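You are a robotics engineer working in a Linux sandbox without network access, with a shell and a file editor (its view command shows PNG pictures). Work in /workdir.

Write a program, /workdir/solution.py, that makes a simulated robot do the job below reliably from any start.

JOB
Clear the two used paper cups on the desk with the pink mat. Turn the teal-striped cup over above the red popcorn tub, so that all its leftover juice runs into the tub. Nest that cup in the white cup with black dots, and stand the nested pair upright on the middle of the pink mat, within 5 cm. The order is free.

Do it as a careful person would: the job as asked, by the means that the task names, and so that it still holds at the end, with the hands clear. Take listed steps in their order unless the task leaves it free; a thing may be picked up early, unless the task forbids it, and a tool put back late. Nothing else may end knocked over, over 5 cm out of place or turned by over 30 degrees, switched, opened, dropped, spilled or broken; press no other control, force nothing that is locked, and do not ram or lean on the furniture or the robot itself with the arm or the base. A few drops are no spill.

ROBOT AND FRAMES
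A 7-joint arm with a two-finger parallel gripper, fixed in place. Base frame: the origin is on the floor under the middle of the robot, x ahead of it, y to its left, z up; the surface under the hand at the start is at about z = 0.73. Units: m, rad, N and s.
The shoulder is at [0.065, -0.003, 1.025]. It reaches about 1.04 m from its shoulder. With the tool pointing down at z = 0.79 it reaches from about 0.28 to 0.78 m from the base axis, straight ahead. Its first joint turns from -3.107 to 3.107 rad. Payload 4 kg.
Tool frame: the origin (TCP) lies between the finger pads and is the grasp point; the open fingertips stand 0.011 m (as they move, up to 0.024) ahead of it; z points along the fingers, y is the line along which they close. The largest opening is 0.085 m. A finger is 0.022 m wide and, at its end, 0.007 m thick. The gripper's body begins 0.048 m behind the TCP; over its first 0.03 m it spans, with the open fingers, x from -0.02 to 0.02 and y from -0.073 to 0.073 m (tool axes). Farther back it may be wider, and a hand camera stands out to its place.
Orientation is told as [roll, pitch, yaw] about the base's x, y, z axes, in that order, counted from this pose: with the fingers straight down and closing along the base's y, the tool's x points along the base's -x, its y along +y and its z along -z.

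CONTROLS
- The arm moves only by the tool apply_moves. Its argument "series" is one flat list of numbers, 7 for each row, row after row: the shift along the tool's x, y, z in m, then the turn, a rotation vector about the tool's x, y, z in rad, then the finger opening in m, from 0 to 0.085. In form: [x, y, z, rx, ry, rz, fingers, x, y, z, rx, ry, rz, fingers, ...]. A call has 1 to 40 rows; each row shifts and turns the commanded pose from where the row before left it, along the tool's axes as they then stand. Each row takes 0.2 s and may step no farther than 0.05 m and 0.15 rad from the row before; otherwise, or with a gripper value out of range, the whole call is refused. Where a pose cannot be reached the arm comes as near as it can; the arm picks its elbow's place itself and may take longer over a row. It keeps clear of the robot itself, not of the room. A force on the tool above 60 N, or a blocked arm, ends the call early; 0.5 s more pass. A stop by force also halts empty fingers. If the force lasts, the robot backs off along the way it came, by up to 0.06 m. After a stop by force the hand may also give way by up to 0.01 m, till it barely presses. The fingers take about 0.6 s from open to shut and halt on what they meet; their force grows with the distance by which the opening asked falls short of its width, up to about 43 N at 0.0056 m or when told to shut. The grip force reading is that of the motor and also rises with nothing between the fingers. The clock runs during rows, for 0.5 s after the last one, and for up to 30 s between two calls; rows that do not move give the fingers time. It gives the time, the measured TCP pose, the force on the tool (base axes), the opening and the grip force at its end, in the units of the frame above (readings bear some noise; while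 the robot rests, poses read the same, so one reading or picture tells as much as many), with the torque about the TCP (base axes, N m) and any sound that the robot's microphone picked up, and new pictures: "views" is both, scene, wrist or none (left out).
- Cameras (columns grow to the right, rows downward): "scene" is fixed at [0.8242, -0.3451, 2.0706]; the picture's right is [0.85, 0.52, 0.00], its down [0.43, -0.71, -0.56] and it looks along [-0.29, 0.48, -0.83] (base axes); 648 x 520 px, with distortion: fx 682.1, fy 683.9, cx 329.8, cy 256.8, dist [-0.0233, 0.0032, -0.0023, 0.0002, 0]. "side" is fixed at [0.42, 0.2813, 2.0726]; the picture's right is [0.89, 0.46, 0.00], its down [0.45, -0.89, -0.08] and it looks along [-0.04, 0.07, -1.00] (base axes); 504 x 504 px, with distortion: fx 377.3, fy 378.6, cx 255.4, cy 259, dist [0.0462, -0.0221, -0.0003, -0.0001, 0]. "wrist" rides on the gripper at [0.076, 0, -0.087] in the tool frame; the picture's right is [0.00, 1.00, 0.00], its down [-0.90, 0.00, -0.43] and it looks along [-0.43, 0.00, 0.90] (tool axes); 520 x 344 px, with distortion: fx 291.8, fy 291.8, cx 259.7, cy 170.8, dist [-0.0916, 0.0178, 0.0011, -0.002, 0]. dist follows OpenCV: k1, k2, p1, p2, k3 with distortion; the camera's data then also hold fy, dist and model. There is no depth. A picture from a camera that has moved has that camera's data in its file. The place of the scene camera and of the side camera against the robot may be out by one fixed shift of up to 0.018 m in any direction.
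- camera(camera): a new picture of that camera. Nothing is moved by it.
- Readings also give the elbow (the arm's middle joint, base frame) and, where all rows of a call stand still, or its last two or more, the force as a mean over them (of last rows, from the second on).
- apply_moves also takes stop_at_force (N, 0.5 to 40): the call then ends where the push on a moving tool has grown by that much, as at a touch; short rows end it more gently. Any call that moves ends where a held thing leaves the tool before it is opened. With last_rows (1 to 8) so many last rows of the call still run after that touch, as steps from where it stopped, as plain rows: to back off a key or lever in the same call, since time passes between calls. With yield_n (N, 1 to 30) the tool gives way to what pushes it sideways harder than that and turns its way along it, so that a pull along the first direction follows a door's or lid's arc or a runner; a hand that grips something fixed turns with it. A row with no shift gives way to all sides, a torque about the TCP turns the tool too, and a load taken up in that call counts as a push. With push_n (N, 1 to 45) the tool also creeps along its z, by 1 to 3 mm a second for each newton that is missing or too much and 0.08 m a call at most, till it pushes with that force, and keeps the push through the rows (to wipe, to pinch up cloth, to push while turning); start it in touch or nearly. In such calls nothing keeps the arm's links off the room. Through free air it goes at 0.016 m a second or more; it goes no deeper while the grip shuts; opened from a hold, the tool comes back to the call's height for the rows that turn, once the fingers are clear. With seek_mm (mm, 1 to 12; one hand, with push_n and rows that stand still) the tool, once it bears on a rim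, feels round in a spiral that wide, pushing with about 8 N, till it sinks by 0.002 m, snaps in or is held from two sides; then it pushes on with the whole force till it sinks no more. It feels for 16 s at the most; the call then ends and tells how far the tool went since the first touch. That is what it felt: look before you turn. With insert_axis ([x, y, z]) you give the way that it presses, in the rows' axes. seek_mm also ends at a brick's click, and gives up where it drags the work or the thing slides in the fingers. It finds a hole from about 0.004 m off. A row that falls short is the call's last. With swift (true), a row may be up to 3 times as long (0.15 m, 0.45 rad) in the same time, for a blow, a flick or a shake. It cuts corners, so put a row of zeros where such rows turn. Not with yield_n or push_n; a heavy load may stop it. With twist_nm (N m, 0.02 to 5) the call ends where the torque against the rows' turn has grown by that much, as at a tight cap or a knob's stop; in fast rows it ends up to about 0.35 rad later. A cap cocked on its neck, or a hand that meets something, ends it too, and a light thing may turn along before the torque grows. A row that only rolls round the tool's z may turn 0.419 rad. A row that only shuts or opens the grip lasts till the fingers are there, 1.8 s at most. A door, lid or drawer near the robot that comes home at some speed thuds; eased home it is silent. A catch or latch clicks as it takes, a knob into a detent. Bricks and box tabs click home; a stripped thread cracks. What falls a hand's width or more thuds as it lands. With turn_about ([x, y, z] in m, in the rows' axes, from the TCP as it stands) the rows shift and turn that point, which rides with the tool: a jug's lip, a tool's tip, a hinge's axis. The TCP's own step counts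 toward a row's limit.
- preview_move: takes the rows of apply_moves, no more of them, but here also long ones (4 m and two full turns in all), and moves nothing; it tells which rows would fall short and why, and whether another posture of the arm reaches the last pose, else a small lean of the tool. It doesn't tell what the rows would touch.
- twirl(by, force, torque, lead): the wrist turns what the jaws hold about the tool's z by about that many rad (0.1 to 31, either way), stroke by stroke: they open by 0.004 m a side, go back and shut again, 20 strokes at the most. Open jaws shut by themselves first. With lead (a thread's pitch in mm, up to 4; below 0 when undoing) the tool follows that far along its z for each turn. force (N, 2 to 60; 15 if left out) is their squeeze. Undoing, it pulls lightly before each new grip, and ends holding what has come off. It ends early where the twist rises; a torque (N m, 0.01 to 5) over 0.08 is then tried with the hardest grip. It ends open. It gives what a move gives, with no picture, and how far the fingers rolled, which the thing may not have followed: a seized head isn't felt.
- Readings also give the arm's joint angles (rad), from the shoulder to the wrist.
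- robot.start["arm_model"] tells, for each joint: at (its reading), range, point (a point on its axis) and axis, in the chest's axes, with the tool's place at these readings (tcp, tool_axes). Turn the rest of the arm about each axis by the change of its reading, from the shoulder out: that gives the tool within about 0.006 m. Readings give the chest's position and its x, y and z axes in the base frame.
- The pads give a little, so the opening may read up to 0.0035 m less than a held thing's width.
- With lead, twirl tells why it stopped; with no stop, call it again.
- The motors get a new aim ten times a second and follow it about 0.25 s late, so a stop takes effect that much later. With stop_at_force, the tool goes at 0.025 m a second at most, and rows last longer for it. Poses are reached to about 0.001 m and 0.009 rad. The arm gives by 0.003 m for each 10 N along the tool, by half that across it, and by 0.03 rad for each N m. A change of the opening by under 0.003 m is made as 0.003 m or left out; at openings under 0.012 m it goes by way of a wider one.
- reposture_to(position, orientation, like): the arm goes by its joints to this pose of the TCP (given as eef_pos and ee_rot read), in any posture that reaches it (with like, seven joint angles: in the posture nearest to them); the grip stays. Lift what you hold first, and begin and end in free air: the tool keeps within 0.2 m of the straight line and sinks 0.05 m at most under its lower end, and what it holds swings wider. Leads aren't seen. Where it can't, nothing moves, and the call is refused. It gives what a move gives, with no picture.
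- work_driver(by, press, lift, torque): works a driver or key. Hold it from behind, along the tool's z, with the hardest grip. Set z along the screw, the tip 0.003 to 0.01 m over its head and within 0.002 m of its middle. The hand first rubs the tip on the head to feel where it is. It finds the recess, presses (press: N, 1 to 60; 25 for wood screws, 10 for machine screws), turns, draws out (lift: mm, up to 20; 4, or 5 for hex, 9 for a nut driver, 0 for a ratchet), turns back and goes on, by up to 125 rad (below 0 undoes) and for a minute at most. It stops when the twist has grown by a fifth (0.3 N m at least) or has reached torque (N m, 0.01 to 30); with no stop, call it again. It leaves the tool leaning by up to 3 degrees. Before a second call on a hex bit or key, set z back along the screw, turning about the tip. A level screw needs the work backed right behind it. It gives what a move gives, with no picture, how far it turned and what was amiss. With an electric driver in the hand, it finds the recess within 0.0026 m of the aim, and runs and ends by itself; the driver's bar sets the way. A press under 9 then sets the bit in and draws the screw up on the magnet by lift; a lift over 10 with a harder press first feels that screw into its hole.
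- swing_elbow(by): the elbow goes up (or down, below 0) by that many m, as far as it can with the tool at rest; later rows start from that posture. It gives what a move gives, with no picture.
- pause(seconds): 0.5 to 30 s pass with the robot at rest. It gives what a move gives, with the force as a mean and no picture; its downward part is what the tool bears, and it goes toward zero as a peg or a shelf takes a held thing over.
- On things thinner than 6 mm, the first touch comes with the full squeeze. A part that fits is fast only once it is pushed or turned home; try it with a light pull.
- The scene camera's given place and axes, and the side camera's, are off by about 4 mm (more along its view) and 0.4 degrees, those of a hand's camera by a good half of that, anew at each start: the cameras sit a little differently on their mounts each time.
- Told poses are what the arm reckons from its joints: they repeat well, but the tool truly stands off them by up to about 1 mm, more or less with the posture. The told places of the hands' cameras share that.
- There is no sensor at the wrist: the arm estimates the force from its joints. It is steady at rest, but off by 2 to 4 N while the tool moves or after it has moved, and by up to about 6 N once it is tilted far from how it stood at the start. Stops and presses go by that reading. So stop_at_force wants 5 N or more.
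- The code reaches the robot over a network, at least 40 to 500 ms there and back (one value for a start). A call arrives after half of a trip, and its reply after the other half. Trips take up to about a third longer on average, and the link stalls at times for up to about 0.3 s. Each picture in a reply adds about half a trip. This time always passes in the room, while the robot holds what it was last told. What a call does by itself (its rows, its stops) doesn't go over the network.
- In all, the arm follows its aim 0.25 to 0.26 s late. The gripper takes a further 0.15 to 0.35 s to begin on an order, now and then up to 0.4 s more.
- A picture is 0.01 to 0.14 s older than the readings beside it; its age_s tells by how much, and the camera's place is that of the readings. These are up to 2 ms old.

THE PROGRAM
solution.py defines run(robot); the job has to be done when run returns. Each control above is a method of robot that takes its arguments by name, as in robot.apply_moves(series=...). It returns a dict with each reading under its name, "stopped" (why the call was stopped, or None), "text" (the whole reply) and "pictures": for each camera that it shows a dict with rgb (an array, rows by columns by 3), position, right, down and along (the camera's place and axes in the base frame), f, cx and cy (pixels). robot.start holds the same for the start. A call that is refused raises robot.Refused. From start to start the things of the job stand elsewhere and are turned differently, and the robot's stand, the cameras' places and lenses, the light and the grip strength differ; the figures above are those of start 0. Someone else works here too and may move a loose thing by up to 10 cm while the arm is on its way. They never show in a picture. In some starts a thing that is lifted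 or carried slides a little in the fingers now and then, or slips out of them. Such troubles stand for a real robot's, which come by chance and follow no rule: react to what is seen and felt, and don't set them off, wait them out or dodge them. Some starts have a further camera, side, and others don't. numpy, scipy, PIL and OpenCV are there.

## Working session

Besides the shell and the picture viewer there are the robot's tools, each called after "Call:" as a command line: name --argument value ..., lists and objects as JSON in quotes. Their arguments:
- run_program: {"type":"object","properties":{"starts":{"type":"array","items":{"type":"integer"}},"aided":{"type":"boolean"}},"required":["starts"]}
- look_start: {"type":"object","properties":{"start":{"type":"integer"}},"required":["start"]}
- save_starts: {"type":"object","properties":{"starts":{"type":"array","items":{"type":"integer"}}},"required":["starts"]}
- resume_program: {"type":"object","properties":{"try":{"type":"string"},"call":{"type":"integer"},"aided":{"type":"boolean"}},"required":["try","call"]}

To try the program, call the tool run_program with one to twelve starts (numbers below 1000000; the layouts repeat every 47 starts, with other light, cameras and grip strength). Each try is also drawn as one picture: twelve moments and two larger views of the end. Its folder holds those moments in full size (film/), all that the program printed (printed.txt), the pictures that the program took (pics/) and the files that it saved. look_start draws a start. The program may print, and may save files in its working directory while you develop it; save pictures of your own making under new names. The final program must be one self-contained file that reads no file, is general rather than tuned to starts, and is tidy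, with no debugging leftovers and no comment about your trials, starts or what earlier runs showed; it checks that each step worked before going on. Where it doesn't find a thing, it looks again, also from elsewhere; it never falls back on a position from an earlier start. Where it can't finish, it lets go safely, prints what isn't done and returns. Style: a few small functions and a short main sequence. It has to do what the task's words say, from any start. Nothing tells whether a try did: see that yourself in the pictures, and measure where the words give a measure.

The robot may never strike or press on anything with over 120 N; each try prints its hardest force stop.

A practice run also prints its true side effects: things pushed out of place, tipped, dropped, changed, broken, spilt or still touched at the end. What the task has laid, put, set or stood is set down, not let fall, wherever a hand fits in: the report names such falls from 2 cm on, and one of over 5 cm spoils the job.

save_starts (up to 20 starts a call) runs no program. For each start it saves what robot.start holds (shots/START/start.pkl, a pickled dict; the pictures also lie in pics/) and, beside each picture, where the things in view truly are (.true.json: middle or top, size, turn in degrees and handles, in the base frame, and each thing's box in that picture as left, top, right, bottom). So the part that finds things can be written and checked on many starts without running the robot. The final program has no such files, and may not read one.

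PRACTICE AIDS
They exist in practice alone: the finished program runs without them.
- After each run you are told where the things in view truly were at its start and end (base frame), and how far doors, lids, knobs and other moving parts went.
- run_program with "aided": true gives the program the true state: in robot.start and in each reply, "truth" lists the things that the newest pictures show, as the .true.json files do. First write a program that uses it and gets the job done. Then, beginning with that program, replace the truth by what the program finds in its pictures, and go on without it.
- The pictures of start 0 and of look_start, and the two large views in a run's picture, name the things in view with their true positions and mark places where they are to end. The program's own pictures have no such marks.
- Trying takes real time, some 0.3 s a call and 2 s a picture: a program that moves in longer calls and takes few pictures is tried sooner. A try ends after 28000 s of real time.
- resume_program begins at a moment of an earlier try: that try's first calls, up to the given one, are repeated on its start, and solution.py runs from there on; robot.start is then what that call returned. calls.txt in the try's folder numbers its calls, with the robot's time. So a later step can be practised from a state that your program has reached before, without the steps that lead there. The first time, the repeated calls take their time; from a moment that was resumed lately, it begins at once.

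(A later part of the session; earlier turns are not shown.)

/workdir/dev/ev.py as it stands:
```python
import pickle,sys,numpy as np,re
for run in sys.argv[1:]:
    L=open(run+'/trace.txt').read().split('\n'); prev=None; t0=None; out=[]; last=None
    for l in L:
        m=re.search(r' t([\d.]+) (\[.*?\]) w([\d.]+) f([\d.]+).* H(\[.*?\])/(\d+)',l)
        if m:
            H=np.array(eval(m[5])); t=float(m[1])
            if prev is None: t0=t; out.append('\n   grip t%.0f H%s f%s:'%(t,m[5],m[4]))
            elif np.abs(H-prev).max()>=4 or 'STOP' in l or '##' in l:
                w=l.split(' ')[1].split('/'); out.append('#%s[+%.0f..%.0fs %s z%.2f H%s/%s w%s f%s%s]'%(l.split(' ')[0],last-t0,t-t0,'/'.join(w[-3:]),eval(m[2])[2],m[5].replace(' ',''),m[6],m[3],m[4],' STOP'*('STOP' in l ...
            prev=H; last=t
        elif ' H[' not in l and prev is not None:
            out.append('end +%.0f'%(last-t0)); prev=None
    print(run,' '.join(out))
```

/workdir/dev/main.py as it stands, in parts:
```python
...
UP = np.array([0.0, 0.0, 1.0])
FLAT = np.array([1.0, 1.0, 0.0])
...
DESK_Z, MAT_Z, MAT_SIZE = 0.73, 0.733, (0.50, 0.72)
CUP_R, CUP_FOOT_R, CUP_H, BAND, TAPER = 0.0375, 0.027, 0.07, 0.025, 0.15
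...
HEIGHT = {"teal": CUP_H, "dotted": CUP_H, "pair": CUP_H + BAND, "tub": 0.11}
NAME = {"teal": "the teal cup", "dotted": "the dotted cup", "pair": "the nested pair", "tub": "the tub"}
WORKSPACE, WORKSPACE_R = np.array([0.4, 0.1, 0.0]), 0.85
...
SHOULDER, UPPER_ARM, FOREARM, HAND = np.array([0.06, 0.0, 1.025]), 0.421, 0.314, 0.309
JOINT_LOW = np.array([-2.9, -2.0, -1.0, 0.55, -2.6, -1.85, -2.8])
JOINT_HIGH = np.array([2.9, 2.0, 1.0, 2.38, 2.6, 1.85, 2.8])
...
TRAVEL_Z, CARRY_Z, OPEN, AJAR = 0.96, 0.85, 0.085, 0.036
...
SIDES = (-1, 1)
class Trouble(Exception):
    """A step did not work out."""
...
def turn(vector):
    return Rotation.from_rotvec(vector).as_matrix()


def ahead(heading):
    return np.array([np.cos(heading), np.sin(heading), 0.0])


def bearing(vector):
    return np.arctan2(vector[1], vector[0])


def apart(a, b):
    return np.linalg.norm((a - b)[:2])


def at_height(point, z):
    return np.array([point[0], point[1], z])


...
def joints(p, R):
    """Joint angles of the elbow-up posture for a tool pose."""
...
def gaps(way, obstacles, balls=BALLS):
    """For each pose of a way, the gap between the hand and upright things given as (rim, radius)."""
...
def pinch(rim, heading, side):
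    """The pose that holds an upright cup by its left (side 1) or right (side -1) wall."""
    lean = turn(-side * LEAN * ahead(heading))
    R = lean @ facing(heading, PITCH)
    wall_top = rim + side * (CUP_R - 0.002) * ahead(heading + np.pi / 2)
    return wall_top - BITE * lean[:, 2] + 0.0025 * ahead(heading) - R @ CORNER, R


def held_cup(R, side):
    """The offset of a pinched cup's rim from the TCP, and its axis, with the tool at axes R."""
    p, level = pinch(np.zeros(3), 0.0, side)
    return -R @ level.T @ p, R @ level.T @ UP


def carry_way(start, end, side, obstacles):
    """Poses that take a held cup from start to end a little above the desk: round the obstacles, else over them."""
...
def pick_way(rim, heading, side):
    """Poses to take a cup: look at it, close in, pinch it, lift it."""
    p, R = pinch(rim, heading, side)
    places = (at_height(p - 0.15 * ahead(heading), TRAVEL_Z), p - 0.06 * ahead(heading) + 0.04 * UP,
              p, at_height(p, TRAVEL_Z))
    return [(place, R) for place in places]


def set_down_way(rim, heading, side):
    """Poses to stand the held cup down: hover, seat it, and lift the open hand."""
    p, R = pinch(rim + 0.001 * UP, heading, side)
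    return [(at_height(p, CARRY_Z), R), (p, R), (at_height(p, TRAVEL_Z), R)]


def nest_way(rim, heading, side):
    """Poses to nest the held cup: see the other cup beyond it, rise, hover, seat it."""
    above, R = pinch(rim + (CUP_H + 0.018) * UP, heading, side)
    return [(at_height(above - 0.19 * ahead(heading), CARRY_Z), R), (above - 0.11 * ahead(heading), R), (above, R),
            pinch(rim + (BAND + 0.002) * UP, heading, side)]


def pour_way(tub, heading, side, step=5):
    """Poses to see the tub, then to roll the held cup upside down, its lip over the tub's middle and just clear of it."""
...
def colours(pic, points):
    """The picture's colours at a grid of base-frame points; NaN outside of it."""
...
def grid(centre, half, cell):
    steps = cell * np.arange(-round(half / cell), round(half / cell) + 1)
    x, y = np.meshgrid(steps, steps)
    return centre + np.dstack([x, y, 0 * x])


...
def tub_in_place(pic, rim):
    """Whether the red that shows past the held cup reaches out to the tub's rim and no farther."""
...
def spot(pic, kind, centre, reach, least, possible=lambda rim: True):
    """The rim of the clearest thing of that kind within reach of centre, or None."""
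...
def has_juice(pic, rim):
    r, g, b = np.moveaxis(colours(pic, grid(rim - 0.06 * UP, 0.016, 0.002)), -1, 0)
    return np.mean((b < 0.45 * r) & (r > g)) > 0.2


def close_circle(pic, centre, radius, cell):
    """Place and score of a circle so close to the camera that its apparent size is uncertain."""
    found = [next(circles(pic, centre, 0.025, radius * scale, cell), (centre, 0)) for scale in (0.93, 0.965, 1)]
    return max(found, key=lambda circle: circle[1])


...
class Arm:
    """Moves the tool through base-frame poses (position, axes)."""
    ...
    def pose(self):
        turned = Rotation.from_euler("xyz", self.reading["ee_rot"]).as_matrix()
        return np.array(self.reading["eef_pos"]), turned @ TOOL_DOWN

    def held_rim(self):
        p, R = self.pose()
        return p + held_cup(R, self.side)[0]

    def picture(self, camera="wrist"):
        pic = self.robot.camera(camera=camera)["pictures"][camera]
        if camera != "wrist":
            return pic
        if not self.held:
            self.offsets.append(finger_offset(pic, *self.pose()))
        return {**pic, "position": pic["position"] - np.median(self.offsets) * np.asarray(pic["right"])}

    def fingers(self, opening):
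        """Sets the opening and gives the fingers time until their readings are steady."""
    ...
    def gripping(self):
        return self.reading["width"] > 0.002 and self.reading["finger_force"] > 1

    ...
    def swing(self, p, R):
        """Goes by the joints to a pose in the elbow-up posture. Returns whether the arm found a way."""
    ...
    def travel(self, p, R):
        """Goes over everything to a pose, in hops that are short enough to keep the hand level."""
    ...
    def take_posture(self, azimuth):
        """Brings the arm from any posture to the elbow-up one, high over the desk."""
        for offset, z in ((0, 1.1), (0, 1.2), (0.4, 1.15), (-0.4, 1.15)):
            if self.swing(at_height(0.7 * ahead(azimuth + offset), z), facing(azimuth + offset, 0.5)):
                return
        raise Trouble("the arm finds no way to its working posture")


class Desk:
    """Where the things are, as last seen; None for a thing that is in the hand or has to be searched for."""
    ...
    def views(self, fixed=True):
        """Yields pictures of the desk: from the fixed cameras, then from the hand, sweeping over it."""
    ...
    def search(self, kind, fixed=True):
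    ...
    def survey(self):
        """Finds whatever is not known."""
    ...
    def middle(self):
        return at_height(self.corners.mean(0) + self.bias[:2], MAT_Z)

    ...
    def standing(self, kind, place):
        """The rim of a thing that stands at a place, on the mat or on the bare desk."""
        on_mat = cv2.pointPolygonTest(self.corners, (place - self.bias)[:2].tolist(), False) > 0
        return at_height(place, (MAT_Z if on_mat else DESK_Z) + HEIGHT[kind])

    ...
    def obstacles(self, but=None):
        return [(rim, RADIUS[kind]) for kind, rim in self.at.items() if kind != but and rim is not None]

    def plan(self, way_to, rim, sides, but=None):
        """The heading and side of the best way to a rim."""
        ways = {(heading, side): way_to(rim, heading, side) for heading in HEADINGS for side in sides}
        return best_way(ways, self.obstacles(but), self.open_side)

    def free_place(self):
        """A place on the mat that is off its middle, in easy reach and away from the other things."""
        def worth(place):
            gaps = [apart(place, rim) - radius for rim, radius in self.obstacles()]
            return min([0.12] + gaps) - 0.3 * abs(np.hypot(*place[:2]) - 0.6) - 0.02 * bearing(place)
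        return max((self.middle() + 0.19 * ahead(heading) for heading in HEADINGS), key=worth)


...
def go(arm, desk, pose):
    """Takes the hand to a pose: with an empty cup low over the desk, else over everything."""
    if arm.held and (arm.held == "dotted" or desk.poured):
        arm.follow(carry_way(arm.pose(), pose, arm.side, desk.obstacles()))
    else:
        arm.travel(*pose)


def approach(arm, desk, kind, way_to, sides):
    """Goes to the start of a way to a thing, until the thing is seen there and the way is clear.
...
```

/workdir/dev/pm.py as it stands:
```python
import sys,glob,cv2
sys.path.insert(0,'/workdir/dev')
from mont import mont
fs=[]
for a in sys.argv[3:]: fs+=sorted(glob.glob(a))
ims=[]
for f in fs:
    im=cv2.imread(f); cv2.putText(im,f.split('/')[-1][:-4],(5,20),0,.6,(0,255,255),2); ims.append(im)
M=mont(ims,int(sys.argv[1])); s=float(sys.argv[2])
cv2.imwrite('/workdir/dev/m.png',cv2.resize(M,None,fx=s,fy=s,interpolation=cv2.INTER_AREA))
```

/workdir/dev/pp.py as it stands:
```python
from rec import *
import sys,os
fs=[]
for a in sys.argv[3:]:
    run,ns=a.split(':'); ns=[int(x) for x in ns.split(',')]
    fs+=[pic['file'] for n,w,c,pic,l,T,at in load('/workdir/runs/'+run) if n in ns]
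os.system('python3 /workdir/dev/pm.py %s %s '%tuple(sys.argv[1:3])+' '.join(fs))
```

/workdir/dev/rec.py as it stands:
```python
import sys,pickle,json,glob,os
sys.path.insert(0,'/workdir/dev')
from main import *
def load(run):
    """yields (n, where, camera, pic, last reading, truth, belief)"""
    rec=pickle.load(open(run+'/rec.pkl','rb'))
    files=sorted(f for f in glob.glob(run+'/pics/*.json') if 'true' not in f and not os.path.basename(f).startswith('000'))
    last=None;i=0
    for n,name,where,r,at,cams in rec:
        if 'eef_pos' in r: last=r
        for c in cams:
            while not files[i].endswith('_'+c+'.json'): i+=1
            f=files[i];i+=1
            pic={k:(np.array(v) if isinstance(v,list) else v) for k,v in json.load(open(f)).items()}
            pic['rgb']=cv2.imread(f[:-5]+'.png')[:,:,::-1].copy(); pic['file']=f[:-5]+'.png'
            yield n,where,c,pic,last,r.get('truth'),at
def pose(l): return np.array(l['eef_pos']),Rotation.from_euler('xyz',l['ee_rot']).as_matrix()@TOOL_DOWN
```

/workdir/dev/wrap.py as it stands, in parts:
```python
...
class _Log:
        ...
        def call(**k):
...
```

Call:
run_program --starts '[1,3,5,8,9,10,13,14]' --aided true

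```text
start 1: the program ran to its end; ended at 142 s after 79 calls; force stops 0; side effects: none; picture: runs/022_start1/film.png
truly, at the start (base frame, m): treat cup middle [0.567, 0.039, 0.765], turned -63.0 degrees; popcorn tub middle [0.797, 0.286, 0.785], turned 48.0 degrees; treat cup middle [0.696, 0.467, 0.765], turned -61.0 degrees; pink desk mat middle [0.251, 0.619, 0.731], turned 47.0 degrees
truly, at the end (base frame, m): treat cup middle [0.378, 0.472, 0.768], turned -124.0 degrees; popcorn tub middle [0.797, 0.286, 0.785], turned 48.0 degrees; treat cup middle [0.246, 0.619, 0.768], turned -20.0 degrees; pink desk mat middle [0.251, 0.619, 0.731], turned 47.0 degrees
near [3. 0.] 0.78
near [0. 0.] 0.85
tub 57 0 190
empty_and_nest: the dotted cup was not where it seemed to be
near [0. 0.] 0.67
empty_and_nest: the dotted cup was not where it seemed to be
Not done: pour the juice into the tub and nest the teal cup in the dotted one; leave the nested pair on the middle of the mat

start 3: the program ran to its end; ended at 121 s after 77 calls; force stops 0; side effects: none; picture: runs/022_start3/film.png
truly, at the start (base frame, m): treat cup middle [0.473, -0.132, 0.765], turned 79.0 degrees; popcorn tub middle [0.382, -0.438, 0.785], turned 13.0 degrees; treat cup middle [0.65, -0.306, 0.765], turned -167.0 degrees; pink desk mat middle [0.495, 0.279, 0.731], turned -179.0 degrees
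truly, at the end (base frame, m): treat cup middle [0.59, 0.124, 0.768], turned 85.0 degrees; popcorn tub middle [0.382, -0.438, 0.785], turned 13.0 degrees; treat cup middle [0.487, 0.284, 0.768], turned -88.0 degrees; pink desk mat middle [0.495, 0.279, 0.731], turned -179.0 degrees; plate pack middle [0.9, 0.15, 0.74], turned 0.0 degrees
near [0. 3.] 0.81
near [0. 3.] 0.78
empty_and_nest: the cup slipped out of the fingers
near [0. 3.] 0.8
tub 64 0 209
empty_and_nest: the dotted cup was not where it seemed to be
Not done: pour the juice into the tub and nest the teal cup in the dotted one; leave the nested pair on the middle of the mat

start 5: the program ran to its end; ended at 159 s after 92 calls; force stops 0; side effects: none; picture: runs/022_start5/film.png
truly, at the start (base frame, m): treat cup middle [0.632, 0.354, 0.765], turned -88.0 degrees; popcorn tub middle [0.583, 0.089, 0.785], turned -120.0 degrees; treat cup middle [0.471, 0.373, 0.765], turned -87.0 degrees; pink desk mat middle [0.145, 0.654, 0.731], turned 47.0 degrees
truly, at the end (base frame, m): treat cup middle [0.199, 0.482, 0.768], turned -2.0 degrees; popcorn tub middle [0.583, 0.089, 0.785], turned -120.0 degrees; treat cup middle [0.146, 0.663, 0.768], turned -90.0 degrees; pink desk mat middle [0.145, 0.654, 0.731], turned 47.0 degrees
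near [-18.  -3.] 0.2
centre_dotted: the dotted cup has moved
near [0. 0.] 0.79
near [0. 0.] 0.82
tub 54 0 217
empty_and_nest: the cup slipped out of the fingers
near [0. 0.] 0.63
empty_and_nest: the cup slipped out of the fingers
Not done: pour the juice into the tub and nest the teal cup in the dotted one; leave the nested pair on the middle of the mat

start 8: the program ran to its end; ended at 148 s after 102 calls; force stops 0; side effects: none; picture: runs/022_start8/film.png
truly, at the start (base frame, m): treat cup middle [0.528, -0.038, 0.765], turned 24.0 degrees; popcorn tub middle [0.705, 0.166, 0.785], turned 141.0 degrees; treat cup middle [0.609, 0.299, 0.765], turned -167.0 degrees; pink desk mat middle [0.216, 0.583, 0.731], turned 47.0 degrees
truly, at the end (base frame, m): treat cup middle [0.549, 0.279, 0.765], turned 4.0 degrees; popcorn tub middle [0.705, 0.166, 0.785], turned 141.0 degrees; treat cup middle [0.209, 0.587, 0.768], turned -150.0 degrees; pink desk mat middle [0.216, 0.583, 0.731], turned 47.0 degrees
near [0. 0.] 0.81
centre_dotted: the cup slipped out of the fingers
near [-3. -3.] 0.72
near [0. 0.] 0.88
tub 60 0 180
empty_and_nest: the cup slipped out of the fingers
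near [0. 0.] 0.82
empty_and_nest: the cup slipped out of the fingers
Not done: pour the juice into the tub and nest the teal cup in the dotted one; leave the nested pair on the middle of the mat

start 9: the program ran to its end; ended at 123 s after 74 calls; force stops 0; side effects: none; picture: runs/022_start9/film.png
truly, at the start (base frame, m): treat cup middle [0.502, 0.273, 0.765], turned -61.0 degrees; popcorn tub middle [0.562, 0.077, 0.785], turned -48.0 degrees; treat cup middle [0.754, 0.229, 0.765], turned -132.0 degrees; pink desk mat middle [0.18, 0.619, 0.731], turned 47.0 degrees
truly, at the end (base frame, m): treat cup middle [0.307, 0.528, 0.768], turned -40.0 degrees; popcorn tub middle [0.562, 0.077, 0.785], turned -48.0 degrees; treat cup middle [0.167, 0.624, 0.768], turned -65.0 degrees; pink desk mat middle [0.18, 0.619, 0.731], turned 47.0 degrees; plate pack middle [0.566, 0.778, 0.74], turned 45.0 degrees
truly, parts that move: grey office chair seat turns from 0 (shut) to 360 (open) degrees: 0 at the start, 0 to 0 on the way, 0 at the end
near [3. 0.] 0.8
near [0. 3.] 0.83
tub 65 3 219
empty_and_nest: the dotted cup was not where it seemed to be
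empty_and_nest: the cup slipped out of the fingers
Not done: pour the juice into the tub and nest the teal cup in the dotted one; leave the nested pair on the middle of the mat

start 10: the program ran to its end; ended at 149 s after 83 calls; force stops 0; side effects: none; picture: runs/022_start10/film.png
truly, at the start (base frame, m): treat cup middle [0.45, 0.259, 0.765], turned 5.0 degrees; popcorn tub middle [0.714, 0.194, 0.785], turned -101.0 degrees; treat cup middle [0.627, 0.462, 0.765], turned 38.0 degrees; pink desk mat middle [0.216, 0.654, 0.731], turned 47.0 degrees
truly, at the end (base frame, m): treat cup middle [0.408, 0.503, 0.768], turned -24.0 degrees; popcorn tub middle [0.714, 0.194, 0.785], turned -101.0 degrees; treat cup middle [0.218, 0.656, 0.768], turned 78.0 degrees; pink desk mat middle [0.216, 0.654, 0.731], turned 47.0 degrees; plate pack middle [0.601, 0.813, 0.74], turned 45.0 degrees
near [0. 3.] 0.79
near [0. 0.] 0.83
tub 60 0 205
empty_and_nest: the dotted cup was not where it seemed to be
near [0. 0.] 0.66
empty_and_nest: the cup slipped out of the fingers
Not done: pour the juice into the tub and nest the teal cup in the dotted one; leave the nested pair on the middle of the mat

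start 13: the program ran to its end; ended at 177 s after 101 calls; force stops 0; side effects: none; picture: runs/022_start13/film.png
truly, at the start (base frame, m): treat cup middle [0.53, 0.423, 0.765], turned -29.0 degrees; popcorn tub middle [0.517, 0.158, 0.785], turned 113.0 degrees; treat cup middle [0.697, 0.312, 0.765], turned 114.0 degrees; pink desk mat middle [0.18, 0.689, 0.731], turned 47.0 degrees
truly, at the end (base frame, m): treat cup middle [0.274, 0.526, 0.768], turned -55.0 degrees; popcorn tub middle [0.517, 0.158, 0.785], turned 113.0 degrees; treat cup middle [0.174, 0.695, 0.768], turned 98.0 degrees; pink desk mat middle [0.18, 0.689, 0.731], turned 47.0 degrees
near [ 9. -9.] 0.19
centre_dotted: the dotted cup has moved
near [0. 0.] 0.8
near [0. 3.] 0.82
tub 65 0 207
empty_and_nest: the dotted cup was not where it seemed to be
near [0. 3.] 0.69
empty_and_nest: the dotted cup was not where it seemed to be
Not done: pour the juice into the tub and nest the teal cup in the dotted one; leave the nested pair on the middle of the mat

start 14: the program ran to its end; ended at 142 s after 78 calls; force stops 0; side effects: none; picture: runs/022_start14/film.png
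truly, at the start (base frame, m): treat cup middle [0.414, 0.16, 0.765], turned 85.0 degrees; popcorn tub middle [0.656, 0.067, 0.785], turned -49.0 degrees; treat cup middle [0.728, 0.561, 0.765], turned 108.0 degrees; pink desk mat middle [0.216, 0.583, 0.731], turned 47.0 degrees
truly, at the end (base frame, m): treat cup middle [0.344, 0.466, 0.768], turned 62.0 degrees; popcorn tub middle [0.656, 0.067, 0.785], turned -49.0 degrees; treat cup middle [0.204, 0.587, 0.768], turned 143.0 degrees; pink desk mat middle [0.216, 0.583, 0.731], turned 47.0 degrees
near [0. 0.] 0.82
near [0. 3.] 0.82
tub 72 0 230
empty_and_nest: the dotted cup was not where it seemed to be
near [0. 3.] 0.69
empty_and_nest: the cup slipped out of the fingers
Not done: pour the juice into the tub and nest the teal cup in the dotted one; leave the nested pair on the middle of the mat
```

```bash
cd /workdir; python3 dev/ev.py runs/022_start* | cut -c1-330; grep -n "nest/approach/look/picture wrist" runs/022_start{1,3,9,10,13,14}/trace.txt | cut -c1-110
```

```text
runs/022_start1 
   grip t24 H[1, -1, 1] f22.1: end +7 
   grip t60 H[0, 0, 0] f22.4: end +42 
   grip t127 H[-1, -1, 0] f22.6: end +9
runs/022_start10 
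   grip t26 H[-1, 0, 1] f41.9: end +8 
   grip t65 H[0, 0, 0] f42.1: end +44 
   grip t137 H[0, 0, 0] f41.7: #76[+0..2s approach/go/follow z0.85 H[-11,86,-37]/0 w0.0 f34.9 STOP] end +6
runs/022_start13 
   grip t40 H[0, 0, 1] f21.8: #30[+6..7s centre/set_down/follow z0.82 H[-1,0,-4]/0 w4.1 f20.1] end +7 
   grip t82 H[0, 0, 0] f22.4: #64[+26..33s empty_and_nest/pour/follow z0.93 H[1,0,-5]/108 w3.5 f19.9] #69[+43..50s approach/go/follow z0.85 H[3,1,-10]/4 w2.7 f18.7] end +55 
   grip t164 H[0, -1, 1] f22.2: end +7
runs/022_start14 
   grip t27 H[0, 0, 1] f37.5: end +7 
   grip t64 H[0, 0, 0] f37.0: end +42 
   grip t131 H[1, 0, 1] f36.7: #71[+0..2s approach/go/follow z0.85 H[27,-45,-38]/0 w0.0 f31.4 STOP] end +5
runs/022_start3 
   grip t27 H[0, -1, 1] f20.6: end +7 
   grip t56 H[0, 1, 0] f20.5: #38[+0..1s travel/rise/follow z0.92 H[4,-12,-112]/0 w0.0 f19.1 STOP] end +4 
   grip t76 H[1, 1, 2] f21.3: end +39
runs/022_start5 
   grip t47 H[-1, 1, 1] f31.8: #29[+0..5s set_down/go/follow z0.85 H[2,1,-5]/3 w3.6 f29.2] end +7 
   grip t79 H[-1, 0, 0] f32.1: #62[+33..38s empty_and_nest/pour/follow z0.94 H[-4,2,-3]/6 w4.4 f30.4] #65[+38..44s approach/go/follow z0.85 H[-22,-97,-39]/0 w0.0 f27.7 STOP] end +47 
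   grip t147 H[0, -1, 1] f32.7: #85[+0..3s approach/go/follow z0.85 H[0,-16,-39]/0 w0.0 f27.8 STOP] end +6
runs/022_start8 
   grip t28 H[0, 3, 1] f25.3: #18[+0..2s set_down/go/follow z0.85 H[-44,-67,-39]/4 w0.0 f19.4 STOP] end +5 
   grip t52 H[1, 5, 2] f26.0: end +6 
   grip t86 H[1, 0, 1] f24.7: #61[+0..2s travel/rise/follow z0.96 H[0,1,-3]/1 w4.8 f22.7] #69[+10..16s empty_and_nest/pour/follow z0.93 H[5,-1,-6]/109 w3.2 f21.1] #72[+22..27s empty_and_nest/pour/follow z0.94 H[3,0,-8]/4 w3.2 f21.3] #75[+27..31s approach/go/follow z0.86 H[-3,-52,-51]/0 w0.0 f20.3 STOP] end +33 
   grip t138 H[2, 2, -1] f24.2: #95[+0..2s approach/go/follow z0.85 H[-29,-31,-42]/0 w0.0 f20.5 STOP] end +4
runs/022_start9 
   grip t23 H[-1, 5, -7] f0.1: #17[+0..2s follow/check_grip/fingers z0.82 H[1,1,-9]/3 w2.7 f20.0] #20[+3..9s set_down/go/follow z0.85 H[1,1,-13]/3 w2.7 f20.5] end +10 
   grip t61 H[-1, 0, 0] f23.4: #57[+25..32s empty_and_nest/pour/follow z0.93 H[4,0,-13]/109 w2.7 f19.6] #62[+43..50s approach/go/follow z0.85 H[5,2,-17]/7 w2.7 f19.3] #66[+50..54s set_down/go/follow z0.85 H[16,15,-36]/6 w0.0 f20.6] #68[+54..55s follow/check_grip/fingers z0.85 H[13,20,-39]/0 w0.0 f19.5 STOP] end +56
runs/022_start1/trace.txt:29:29 empty_and_nest/approach/look/picture wrist
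runs/022_start1/trace.txt:50:50 empty_and_nest/nest/approach/look/picture wrist H[0, -1, 0]/1
runs/022_start1/trace.txt:62:62 empty_and_nest/approach/look/picture wrist
runs/022_start1/trace.txt:72:72 empty_and_nest/nest/approach/look/picture wrist H[-1, -1, 0]/0
runs/022_start3/trace.txt:29:29 empty_and_nest/approach/look/picture wrist
runs/022_start3/trace.txt:48:48 empty_and_nest/approach/look/picture wrist
runs/022_start3/trace.txt:70:70 empty_and_nest/nest/approach/look/picture wrist H[3, 1, -4]/5
runs/022_start9/trace.txt:34:34 empty_and_nest/approach/look/picture wrist
runs/022_start9/trace.txt:64:64 empty_and_nest/nest/approach/look/picture wrist H[6, 3, -17]/7
runs/022_start10/trace.txt:31:31 empty_and_nest/approach/look/picture wrist
runs/022_start10/trace.txt:53:53 empty_and_nest/nest/approach/look/picture wrist H[1, 0, -1]/2
runs/022_start10/trace.txt:67:67 empty_and_nest/approach/look/picture wrist
runs/022_start13/trace.txt:44:44 empty_and_nest/approach/look/picture wrist
runs/022_start13/trace.txt:71:71 empty_and_nest/nest/approach/look/picture wrist H[3, 1, -10]/4
runs/022_start13/trace.txt:84:84 empty_and_nest/approach/look/picture wrist
runs/022_start13/trace.txt:94:94 empty_and_nest/nest/approach/look/picture wrist H[0, 0, 1]/2
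runs/022_start14/trace.txt:29:29 empty_and_nest/approach/look/picture wrist
runs/022_start14/trace.txt:50:50 empty_and_nest/nest/approach/look/picture wrist H[0, 0, -1]/2
runs/022_start14/trace.txt:62:62 empty_and_nest/approach/look/picture wrist
```

```bash
cd /workdir/dev && cut -d'|' -f1 ../runs/022_start9/trace.txt | sed -n 12,20p | cut -c1-200; python3 pp.py 3 1 022_start1:50 022_start3:70 022_start9:64,56 022_start13:71 022_start10:53
```

```text
12 centre_dotted/centre/pick/follow 5 t19.2 [0.73, 0.259, 0.808] w36.3 f0.1 Fz-1 
13 centre_dotted/centre/pick/fingers 4 t21.0 [0.73, 0.259, 0.809] w5.9 f23.2 Fz-0 T:t[0.502, 0.273, 0.765]/0 p[0.562, 0.077, 0.785]/0 t[0.753, 0.23, 0.766]/1 
14 centre_dotted/centre/pick/fingers 1 t21.8 [0.73, 0.259, 0.809] w5.9 f23.2 Fz-0 
15 centre_dotted/centre/pick/follow 2 t22.8 [0.732, 0.258, 0.824] w6.2 f0.1 Fz-1 H[-1, 5, -7]/7 
16 centre_dotted/centre/pick/follow/call wrist H[2, 0, -8]/2
17 centre_dotted/centre/pick/follow/check_grip/fingers 4 t24.4 [0.732, 0.258, 0.824] w2.7 f20.0 Fz-2 H[1, 1, -9]/3 
18 centre_dotted/centre/pick/follow/check_grip/fingers/call wrist H[1, 1, -9]/3
19 centre_dotted/centre/pick/follow/check_grip/fingers 1 t25.4 [0.732, 0.258, 0.824] w2.7 f20.0 Fz-2 H[1, 1, -9]/3 
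20 centre_dotted/centre/set_down/go/follow 27 t31.5 [0.13, 0.612, 0.849] w2.7 f20.5 Fz-1 H[1, 1, -13]/3 
```

View /workdir/dev/m.png

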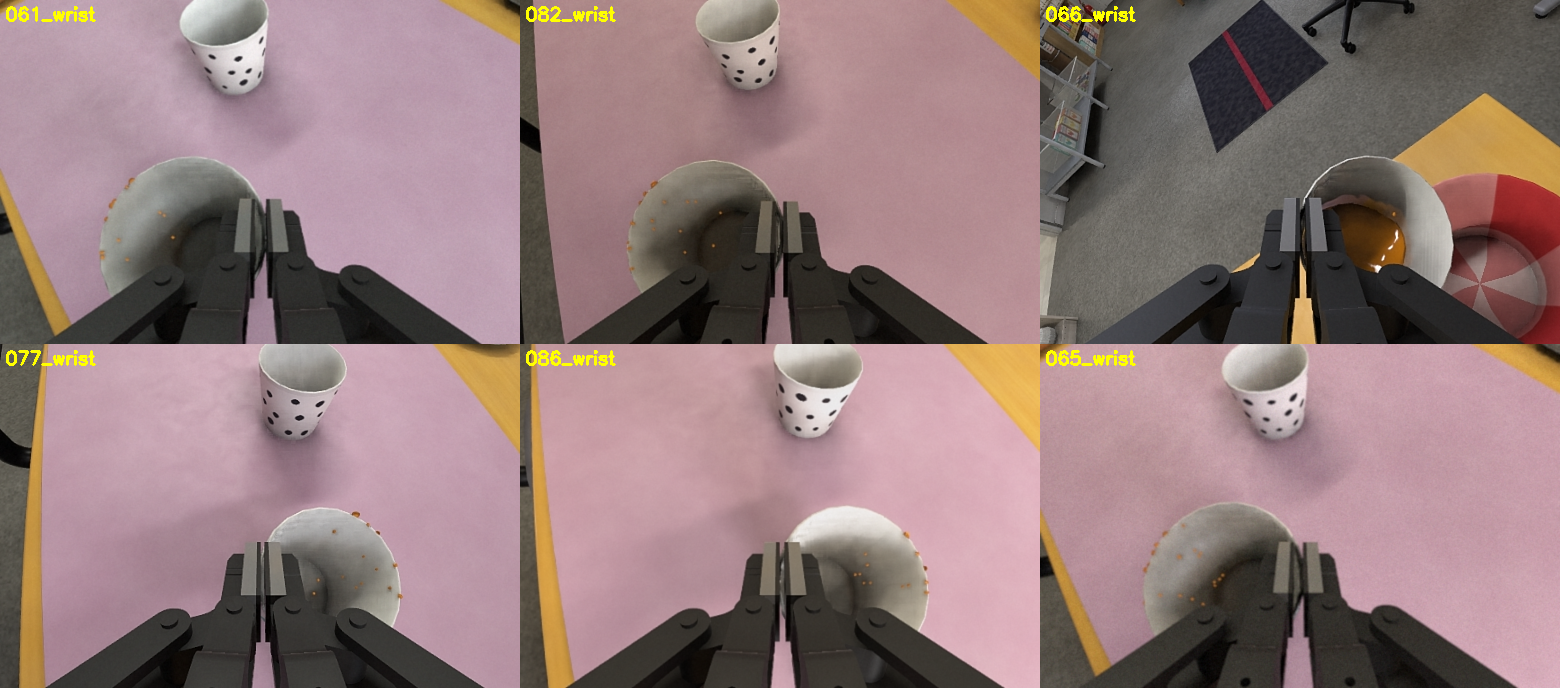

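```bash
cd /workdir && cat > dev/ed.py <<'E'
class Ed:
    def __init__(s,f='/workdir/dev/main.py'): s.f=f; s.s=open(f).read()
    def rep(s,a,b):
        assert s.s.count(a)==1,(s.s.count(a),a)
        s.s=s.s.replace(a,b)
    def cut(s,a,b,new):
        assert s.s.count(a)==1,(s.s.count(a),a)
        i=s.s.index(a); j=s.s.index(b,i) if b else len(s.s); s.s=s.s[:i]+new+s.s[j:]
    def save(s): open(s.f,'w').write(s.s)
E
cd dev && python3 - <<'E'
from ed import Ed
e=Ed()
e.rep("np.array([-0.011, 0.0, 0.024]), 0.015","np.array([-0.011, 0.0, 0.024]), 0.018")
e.rep("0.0025 * ahead(heading)","0.0035 * ahead(heading)")
e.rep('''    """The cost of taking the joints near to their limits or past them."""''','''    """The cost of taking the joints near to their limits or past them, and of turning the forearm."""''')
e.rep("+ 0.25 * np.abs(q[:, 4]).max()","+ 0.25 * (abs(q[:, 4]).max() + 2 * np.ptp(q[:, 4]))")
e.rep("way[-1][1][:, 2] @ open_side","way[0][1][:, 2] @ open_side")
e.rep("(at_height(above - 0.19 * ahead(heading), CARRY_Z), R), (above - 0.11 * ahead(heading), R)","(at_height(above - 0.13 * ahead(heading), CARRY_Z), R), (above - 0.1 * ahead(heading), R)")
e.rep('''    """Poses to see the tub, then to roll the held cup upside down, its lip over the tub's middle and just clear of it."""''','''    """Poses to roll the held cup upside down, its lip over the tub's middle and just clear of the tub."""''')
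e.rep("    return [(way[0][0] - 0.17 * ahead(heading) + 0.03 * UP, level)] + way","    return way")
e.cut("    print('tub'","\n\n\ndef looks_like","""    print('tub', np.sum(abs(beyond + 0.01) < 0.01), np.sum(beyond > 0.015), len(beyond))
    return np.sum(abs(beyond + 0.01) < 0.01) > 20 + np.sum(beyond > 0.015)""")
e.cut("    def follow(self","    def swing(self",'''    def send(self, steps, **options):
        """Goes through poses that lie a row apart, in one call."""
        (p, R), rows = self.pose(), []
        for q, Q in steps:
            rows += [*R.T @ (q - p), *Rotation.from_matrix(R.T @ Q).as_rotvec(), self.opening]
            p, R = q, Q
        self.reading = self.robot.apply_moves(series=[float(x) for x in rows], **options)
        stop = self.reading["stopped"]
        self.check_grip()
        return stop

    def follow(self, way, step=0.045, angle=0.13):
        """Goes through the poses in straight steps; raises Trouble if stopped, or if a held cup is lost."""
        steps = in_steps([self.pose()] + way, step, angle)
        for _ in range(8):
            stop, (p, R) = self.send(steps[:40]), self.pose()
            misses = [np.linalg.norm(q - p) + 0.1 * np.linalg.norm(Q - R) for q, Q in steps[:40]]
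            if stop and "left the tool" in stop:
                steps = in_steps([(p, R)] + steps[int(np.argmin(misses)):], step, angle)
            elif stop or misses[-1] > 0.015:
                raise Trouble(f"the arm did not get there ({stop})")
            else:
                steps = steps[40:]
            if not steps:
                return
        raise Trouble("the move was stopped again and again")

    def lower(self, p, R):
        """Lowers the held cup to a pose, or until it touches down shortly before."""
        for _ in range(3):
            stop = self.send(in_steps([self.pose(), (p, R)], 0.004, 0.05)[:40], stop_at_force=7)
            if not stop or "left the tool" not in stop:
                break
        if self.pose()[0][2] > p[2] + 0.016:
            raise Trouble("the cup met something on its way down")

    def rise(self):
        """Goes straight up to travel height."""
        p, R = self.pose()
        if p[2] < TRAVEL_Z - 0.005:
            self.follow([(at_height(p, TRAVEL_Z), R)])

''')
e.rep("def arc(start",'''def in_steps(way, step, angle):
    """The poses after the first of a way, with as many put in between as keep each shift and turn that small."""
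    steps = []
    for (p, R), (q, Q) in zip(way, way[1:]):
        spin = Rotation.from_matrix(R.T @ Q).as_rotvec()
        n = int(np.ceil(max(np.linalg.norm(q - p) / step, np.linalg.norm(spin) / angle, 1)))
        steps += [(p + (q - p) * i / n, R @ turn(spin * i / n)) for i in range(1, n + 1)]
    return steps


def arc(start''')
e.rep('''            return False
        self.check_grip()
''','''            return False
''')
e.rep('''        """Goes over everything to a pose, in hops that are short enough to keep the hand level."""''','''        """Takes the empty hand over everything to a pose, in hops that are short enough to keep its height."""''')
e.rep("> (0.7 if self.held else 1.4)","> 1.4")
e.rep('''    def check_grip(self):''','''    def check_bite(self):
        """The deeper the flat pads reach into the round cup, the wider they stand."""
        print('bite', round(1000 * self.reading["width"], 1))
        if self.reading["width"] < 0.004:
            raise Trouble("the cup has slid too far down in the fingers")

    def check_grip(self):''')
e.cut('''    def search(self, kind''','''    def survey''','''    def search(self, kind, fixed=True):
        """Finds a thing anywhere on the desk; an emptied teal cup may also be in the dotted one."""
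        self.at[kind] = None
        for pic in self.views(fixed):
            for sought in ("pair", kind) if kind == "teal" and self.poured else (kind,):
                centre = at_height(WORKSPACE, DESK_Z + HEIGHT[sought])
                rim = spot(pic, sought, centre, WORKSPACE_R, 0.5 if fixed else 0.7, self.on_desk)
                if rim is not None:
                    return self.note(sought, rim)
        raise Trouble(f"{NAME[kind]} is nowhere to be seen standing")

    def note(self, kind, place):
        """Notes that a thing stands at a place; the pair takes the place of its two cups."""
        if kind == "pair":
            self.at = {"tub": self.at["tub"]}
        self.at[kind] = self.standing(kind, place)

''')
e.rep('''        for kind in self.at:
            if self.at[kind] is None:''','''        for kind in ("tub", "teal", "dotted"):
            if kind in self.at and self.at[kind] is None:''')
e.cut("def go(arm","def approach",'''def carry(arm, desk, pose):
    arm.follow(carry_way(arm.pose(), pose, arm.side, desk.obstacles()))


''')
e.rep("        go(arm, desk, way[0])\n","""        if arm.held:
            carry(arm, desk, way[0])
        else:
            arm.travel(*way[0])
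""")
e.cut("def pick(arm",None,'''def grasp(arm, desk, kind, heading, side):
    """Pinches the wall of an approached cup, once it is seen to stand still."""
    expected, arm.opening = desk.at[kind], AJAR
    arm.follow(pick_way(expected, heading, side)[1:2], step=0.03)
    pic = arm.picture()
    rim, score = close_circle(pic, expected, CUP_R, 0.003)
    print('near', np.round(1000*(rim-expected)[:2]), round(float(score),2))
    if score < 0.45 or apart(rim, expected) > 0.008:
        raise Trouble(f"{NAME[kind]} has moved")
    p, R = pinch(close_circle(pic, rim, CUP_R, 0.001)[0], heading, side)
    arm.follow([(p + 0.022 * UP - 0.01 * ahead(heading), R), (p, R)], step=0.02)
    arm.fingers(0.0)
    if not arm.gripping():
        raise Trouble(f"the fingers did not take {NAME[kind]}")


def pick(arm, desk, kind, heading, side):
    grasp(arm, desk, kind, heading, side)
    arm.held, arm.side, desk.at[kind] = kind, side, None
    p, R = arm.pose()
    arm.follow([(p + 0.015 * UP, R)], step=0.008)


def let_go(arm):
    arm.held = None
    arm.fingers(AJAR)
    p, R = arm.pose()
    arm.follow([(p + 0.04 * UP, R)], step=0.02)


def set_down(arm, desk, place):
    """Stands the held cup at a place."""
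    rim = desk.standing(arm.held, place)
    above, seat, _ = set_down_way(rim, *desk.plan(set_down_way, rim, [arm.side]))
    carry(arm, desk, above)
    arm.lower(*seat)
    desk.note(arm.held, place)
    let_go(arm)


def pour(arm, desk, heading):
    """Turns the held cup over above the tub, once the tub is seen under its lip, and upright again."""
    way = pour_way(desk.at["tub"], heading, arm.side)
    carry(arm, desk, way[0])
    arm.check_bite()
    print('posture', np.round(arm.reading["joint angles"] - joints(*way[0]), 1))
    if arm.side * (joints(*way[0])[6] - arm.reading["joint angles"][6]) > 1:
        raise Trouble("the wrist has no room left to turn the cup over")
    arm.follow(way[:9], step=0.025, angle=0.1)
    if not tub_in_place(arm.picture(), desk.at["tub"]):
        arm.follow(way[7::-1], step=0.025, angle=0.1)
        raise Trouble("the tub has moved")
    arm.follow(way[9:24], step=0.02, angle=0.05)
    arm.follow(way[24:] + way[-1:] * 10, step=0.02, angle=0.1)
    arm.follow(way[:0:-3] + way[:1], angle=0.145)


def nest(arm, desk):
    """Lowers the held cup into the dotted one and lets go."""
    choice = approach(arm, desk, "dotted", nest_way, [arm.side])
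    if has_juice(arm.picture(), arm.held_rim()):
        print("JUICE")
    arm.check_bite()
    _, *way, seat = nest_way(desk.at["dotted"], *choice)
    arm.follow(way, step=0.035)
    arm.lower(*seat)
    desk.note("pair", desk.at["dotted"])
    let_go(arm)


def make_safe(arm, desk):
    """Stands down what is held and takes the open hand up out of the way."""
    if arm.held:
        p, R = arm.pose()
        if held_cup(R, arm.side)[1][2] < 0.99:
            high = at_height(p, max(p[2], TRAVEL_Z))
            arm.follow([(high, R), (high, pinch(p, bearing(R[:, 2]), arm.side)[1])], step=0.03)
        set_down(arm, desk, desk.free_place())
    elif arm.opening < AJAR:
        let_go(arm)
    arm.rise()


# ---------------------------------------------------------------- the job

def get_ready(arm, desk):
    """find the things and take up a working posture"""
    desk.survey()
    arm.take_posture(bearing(desk.at["dotted"]))


def centre_dotted(arm, desk):
    """stand the dotted cup on the middle of the mat"""
    choice = approach(arm, desk, "dotted", pick_way, SIDES)
    if apart(desk.at["dotted"], desk.middle()) > 0.025:
        pick(arm, desk, "dotted", *choice)
        set_down(arm, desk, desk.middle())
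        approach(arm, desk, "dotted", pick_way, SIDES)


def empty_teal(arm, desk):
    """pour the juice of the teal cup into the tub"""
    approach(arm, desk, "tub", pick_way, SIDES)
    heading, side = desk.plan(partial(pour_way, step=34), desk.at["tub"], SIDES, "tub")
    onward = pour_way(desk.at["tub"], heading, side)[:1]
    pick(arm, desk, "teal", *approach(arm, desk, "teal", lambda *grip: pick_way(*grip) + onward, [side]))
    pour(arm, desk, heading)
    if has_juice(arm.picture(), arm.held_rim()):
        raise Trouble("there is still juice in the teal cup")
    desk.poured = True


def nest_teal(arm, desk):
    """nest the teal cup in the dotted one"""
    if "pair" not in desk.at:
        if not arm.held:
            approach(arm, desk, "dotted", pick_way, SIDES)
            pick(arm, desk, "teal", *approach(arm, desk, "teal", pick_way, SIDES))
        nest(arm, desk)
    try:
        approach(arm, desk, "pair", pick_way, SIDES)
    except Trouble:
        desk.at = {"tub": desk.at["tub"], "teal": None, "dotted": None}
        raise


def centre_pair(arm, desk):
    """leave the nested pair on the middle of the mat"""
    for _ in range(3):
        choice = approach(arm, desk, "pair", pick_way, SIDES)
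        shift = (desk.middle() - desk.at["pair"]) * FLAT
        if np.linalg.norm(shift) < 0.03:
            return
        grasp(arm, desk, "pair", *choice)
        p, R = arm.pose()
        arm.follow([(p + shift, R)], step=0.008)
        desk.note("pair", desk.middle())
        let_go(arm)
    raise Trouble("the nested pair does not stay on the middle of the mat")


def attempt(step, arm, desk, tries=6):
    """Runs a step until it works, looking anew for lost things in between. Returns whether it worked."""
    for again in range(tries):
        try:
            if again:
                make_safe(arm, desk)
                desk.survey()
            step(arm, desk)
            return True
        except (Trouble, arm.robot.Refused) as trouble:
            print(f"{step.__name__}: {trouble}")
    return False


def run(robot):
    arm = Arm(robot)
    desk = Desk(arm)
    steps = [get_ready, centre_dotted, empty_teal, nest_teal, centre_pair]
    while steps and attempt(steps[0], arm, desk):
        steps.pop(0)
    if steps:
        try:
            make_safe(arm, desk)
        except (Trouble, robot.Refused) as trouble:
            print(f"make_safe: {trouble}")
    print("Not done: " + "; ".join(step.__doc__ for step in steps) if steps else "Done.")
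''')
e.rep('''    if has_juice(arm.picture(), arm.held_rim()):
        print("JUICE")
''','')
e.rep("import cv2\n","from functools import partial\n\nimport cv2\n")
e.rep('''        for kind in ("tub", "teal", "dotted"):
            if kind in self.at and self.at[kind] is None:''','''        for kind in ("tub", "pair", "teal", "dotted"):
            if kind in self.at and self.at[kind] is None:''')
e.save()
E
cat > t13.py <<'E'
import sys,pickle,json,time
sys.path.insert(0,'/workdir/dev')
from main import *
class R_: pass
def ex(way):
    q=np.array([joints(p,R) for p,R in way]); return np.maximum(JOINT_LOW-q,q-JOINT_HIGH).max()
def jump(way):
    q=np.array([joints(p,R) for p,R in way]); return abs(np.diff(q[:,4])).max(), abs(q[:,5]).min()
tiles=[]
for s in range(20):
    d=pickle.load(open(f'/workdir/shots/{s}/start.pkl','rb'))
    r=R_(); r.start=d; r.camera=lambda camera:{'pictures':d['pictures']}
    arm=Arm(r); desk=Desk(arm); desk.survey()
    C=np.array([.45,.15,.733]); im=np.nan_to_num(colours(d['pictures']['scene'],grid(C,.76,.004))).clip(0,255).astype(np.uint8)[:,:,::-1].copy()
    px=lambda p: tuple(int(x) for x in (p-C)[:2]/.004+190)
    def draw(way,side,col):
        for p,R in way:
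            cv2.circle(im,px(p+held_cup(R,side)[0]),2 if p[2]<CARRY_Z+.005 else 3,col if p[2]<CARRY_Z+.005 else (0,0,0),-1)
        for p,R in (way[0],way[-1]): cv2.line(im,px(p),px(p-HAND*R[:,2]),col,1)
    for rim,rad in desk.obstacles(): cv2.circle(im,px(rim),int(rad/.004),(0,255,0),1)
    cv2.circle(im,px(SHOULDER),5,(0,255,255),-1)
    h,sd=desk.plan(pick_way,desk.at['dotted'],SIDES,'dotted'); a=pinch(desk.at['dotted'],h,sd); desk.at['dotted']=None
    rim=desk.standing('dotted',desk.middle()); b=set_down_way(rim,*desk.plan(set_down_way,rim,[sd]))[0]
    w=carry_way(a,b,sd,desk.obstacles()); o='%2d dot ex%.2f'%(s,ex(w))
    desk.at['dotted']=rim
    h,sd=desk.plan(partial(pour_way,step=34),desk.at['tub'],SIDES,'tub'); pw=pour_way(desk.at['tub'],h,sd); a=pw[0]
    wt=lambda *g: pick_way(*g)+[a]
    k=desk.plan(wt,desk.at['teal'],[sd],'teal'); tw=wt(desk.at['teal'],*k); g=gaps(tw,desk.obstacles('teal')).min(); desk.at['teal']=None
    w=carry_way(tw[2],a,sd,desk.obstacles()); draw(w,sd,(255,0,0))
    o+=' pour h%4d%+d ex%.2f | teal h%4d ex%.2f gap%3d carry n%d ex%.2f jump%.1f j6min%.1f'%(np.degrees(h),sd,ex(pw),np.degrees(k[0]),ex(tw),1000*g,len(w),ex(w),*jump(in_steps(tw[:3]+w,.02,.1)))
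    nw=nest_way(rim,*desk.plan(nest_way,rim,[sd],'dotted')); w=carry_way(a,nw[0],sd,desk.obstacles()); draw(w,sd,(0,0,255))
    print(o,'| nest ex%.2f %.2f'%(ex(w),ex(nw))); tiles.append(im[::-1])
cv2.imwrite('/workdir/dev/m.png',np.vstack([np.hstack(tiles[i*5:i*5+5]) for i in range(4)]))
E
python3 t13.py
```

```text
 0 dot ex-0.51 pour h -48+1 ex0.01 | teal h -29 ex-0.29 gap 86 carry n11 ex-0.32 jump0.0 j6min1.1 | nest ex-0.08 -0.08
 1 dot ex-0.39 pour h  48-1 ex-0.16 | teal h -48 ex-0.19 gap 86 carry n21 ex-0.20 jump3.1 j6min0.3 | nest ex-0.19 -0.19
 2 dot ex-0.34 pour h  59-1 ex-0.16 | teal h  78 ex-0.17 gap 86 carry n14 ex-0.30 jump0.0 j6min1.0 | nest ex-0.18 -0.18
 3 dot ex-0.38 pour h   0-1 ex-0.00 | teal h  54 ex-0.15 gap 79 carry n19 ex-0.40 jump0.0 j6min1.0 | nest ex-0.18 -0.25
 4 dot ex-0.36 pour h  54-1 ex0.01 | teal h  90 ex-0.09 gap 86 carry n17 ex-0.08 jump0.1 j6min0.9 | nest ex-0.17 -0.17
 5 dot ex-0.38 pour h  66-1 ex0.01 | teal h  96 ex-0.29 gap 82 carry n15 ex-0.14 jump0.0 j6min1.2 | nest ex-0.15 -0.15
 6 dot ex-0.37 pour h -59+1 ex0.01 | teal h -48 ex-0.16 gap 86 carry n11 ex-0.37 jump0.0 j6min1.0 | nest ex-0.20 -0.20
 7 dot ex-0.41 pour h  72-1 ex0.02 | teal h 114 ex-0.15 gap 53 carry n15 ex-0.28 jump0.0 j6min1.2 | nest ex-0.15 -0.15
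 8 dot ex-0.27 pour h  59-1 ex-0.09 | teal h  66 ex-0.19 gap 86 carry n12 ex-0.27 jump0.0 j6min1.0 | nest ex-0.14 -0.14
 9 dot ex-0.27 pour h -48+1 ex-0.00 | teal h -36 ex-0.25 gap 86 carry n10 ex-0.39 jump0.0 j6min1.1 | nest ex-0.14 -0.14
10 dot ex-0.38 pour h  59-1 ex-0.12 | teal h 102 ex-0.20 gap 76 carry n16 ex-0.44 jump0.0 j6min1.0 | nest ex-0.03 -0.03
11 dot ex-0.27 pour h  66-1 ex0.01 | teal h 108 ex-0.17 gap 13 carry n14 ex-0.30 jump0.0 j6min1.2 | nest ex-0.20 -0.20
12 dot ex-0.19 pour h  66-1 ex-0.01 | teal h  72 ex-0.13 gap 36 carry n11 ex-0.10 jump0.1 j6min0.9 | nest ex-0.23 -0.23
13 dot ex-0.50 pour h -42+1 ex0.01 | teal h -24 ex-0.29 gap 86 carry n12 ex-0.14 jump0.0 j6min1.2 | nest ex-0.07 -0.07
14 dot ex-0.20 pour h  54-1 ex-0.04 | teal h  90 ex-0.14 gap 71 carry n15 ex-0.33 jump0.0 j6min1.0 | nest ex-0.20 -0.23
15 dot ex-0.17 pour h  48-1 ex-0.06 | teal h  66 ex-0.20 gap 50 carry n11 ex-0.44 jump0.1 j6min1.0 | nest ex-0.20 -0.23
16 dot ex-0.32 pour h  78-1 ex-0.18 | teal h  84 ex-0.19 gap 86 carry n14 ex-0.12 jump3.1 j6min1.1 | nest ex-0.02 -0.02
17 dot ex-0.40 pour h  66-1 ex-0.05 | teal h  66 ex-0.14 gap 35 carry n10 ex-0.18 jump0.1 j6min0.8 | nest ex-0.16 -0.16
18 dot ex-0.41 pour h -54+1 ex0.02 | teal h -42 ex-0.14 gap 67 carry n10 ex-0.35 jump0.1 j6min1.0 | nest ex-0.00 -0.00
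19 dot ex-0.00 pour h   0-1 ex-0.03 | teal h  48 ex-0.15 gap 74 carry n17 ex-0.41 jump0.0 j6min1.0 | nest ex-0.18 -0.20
```

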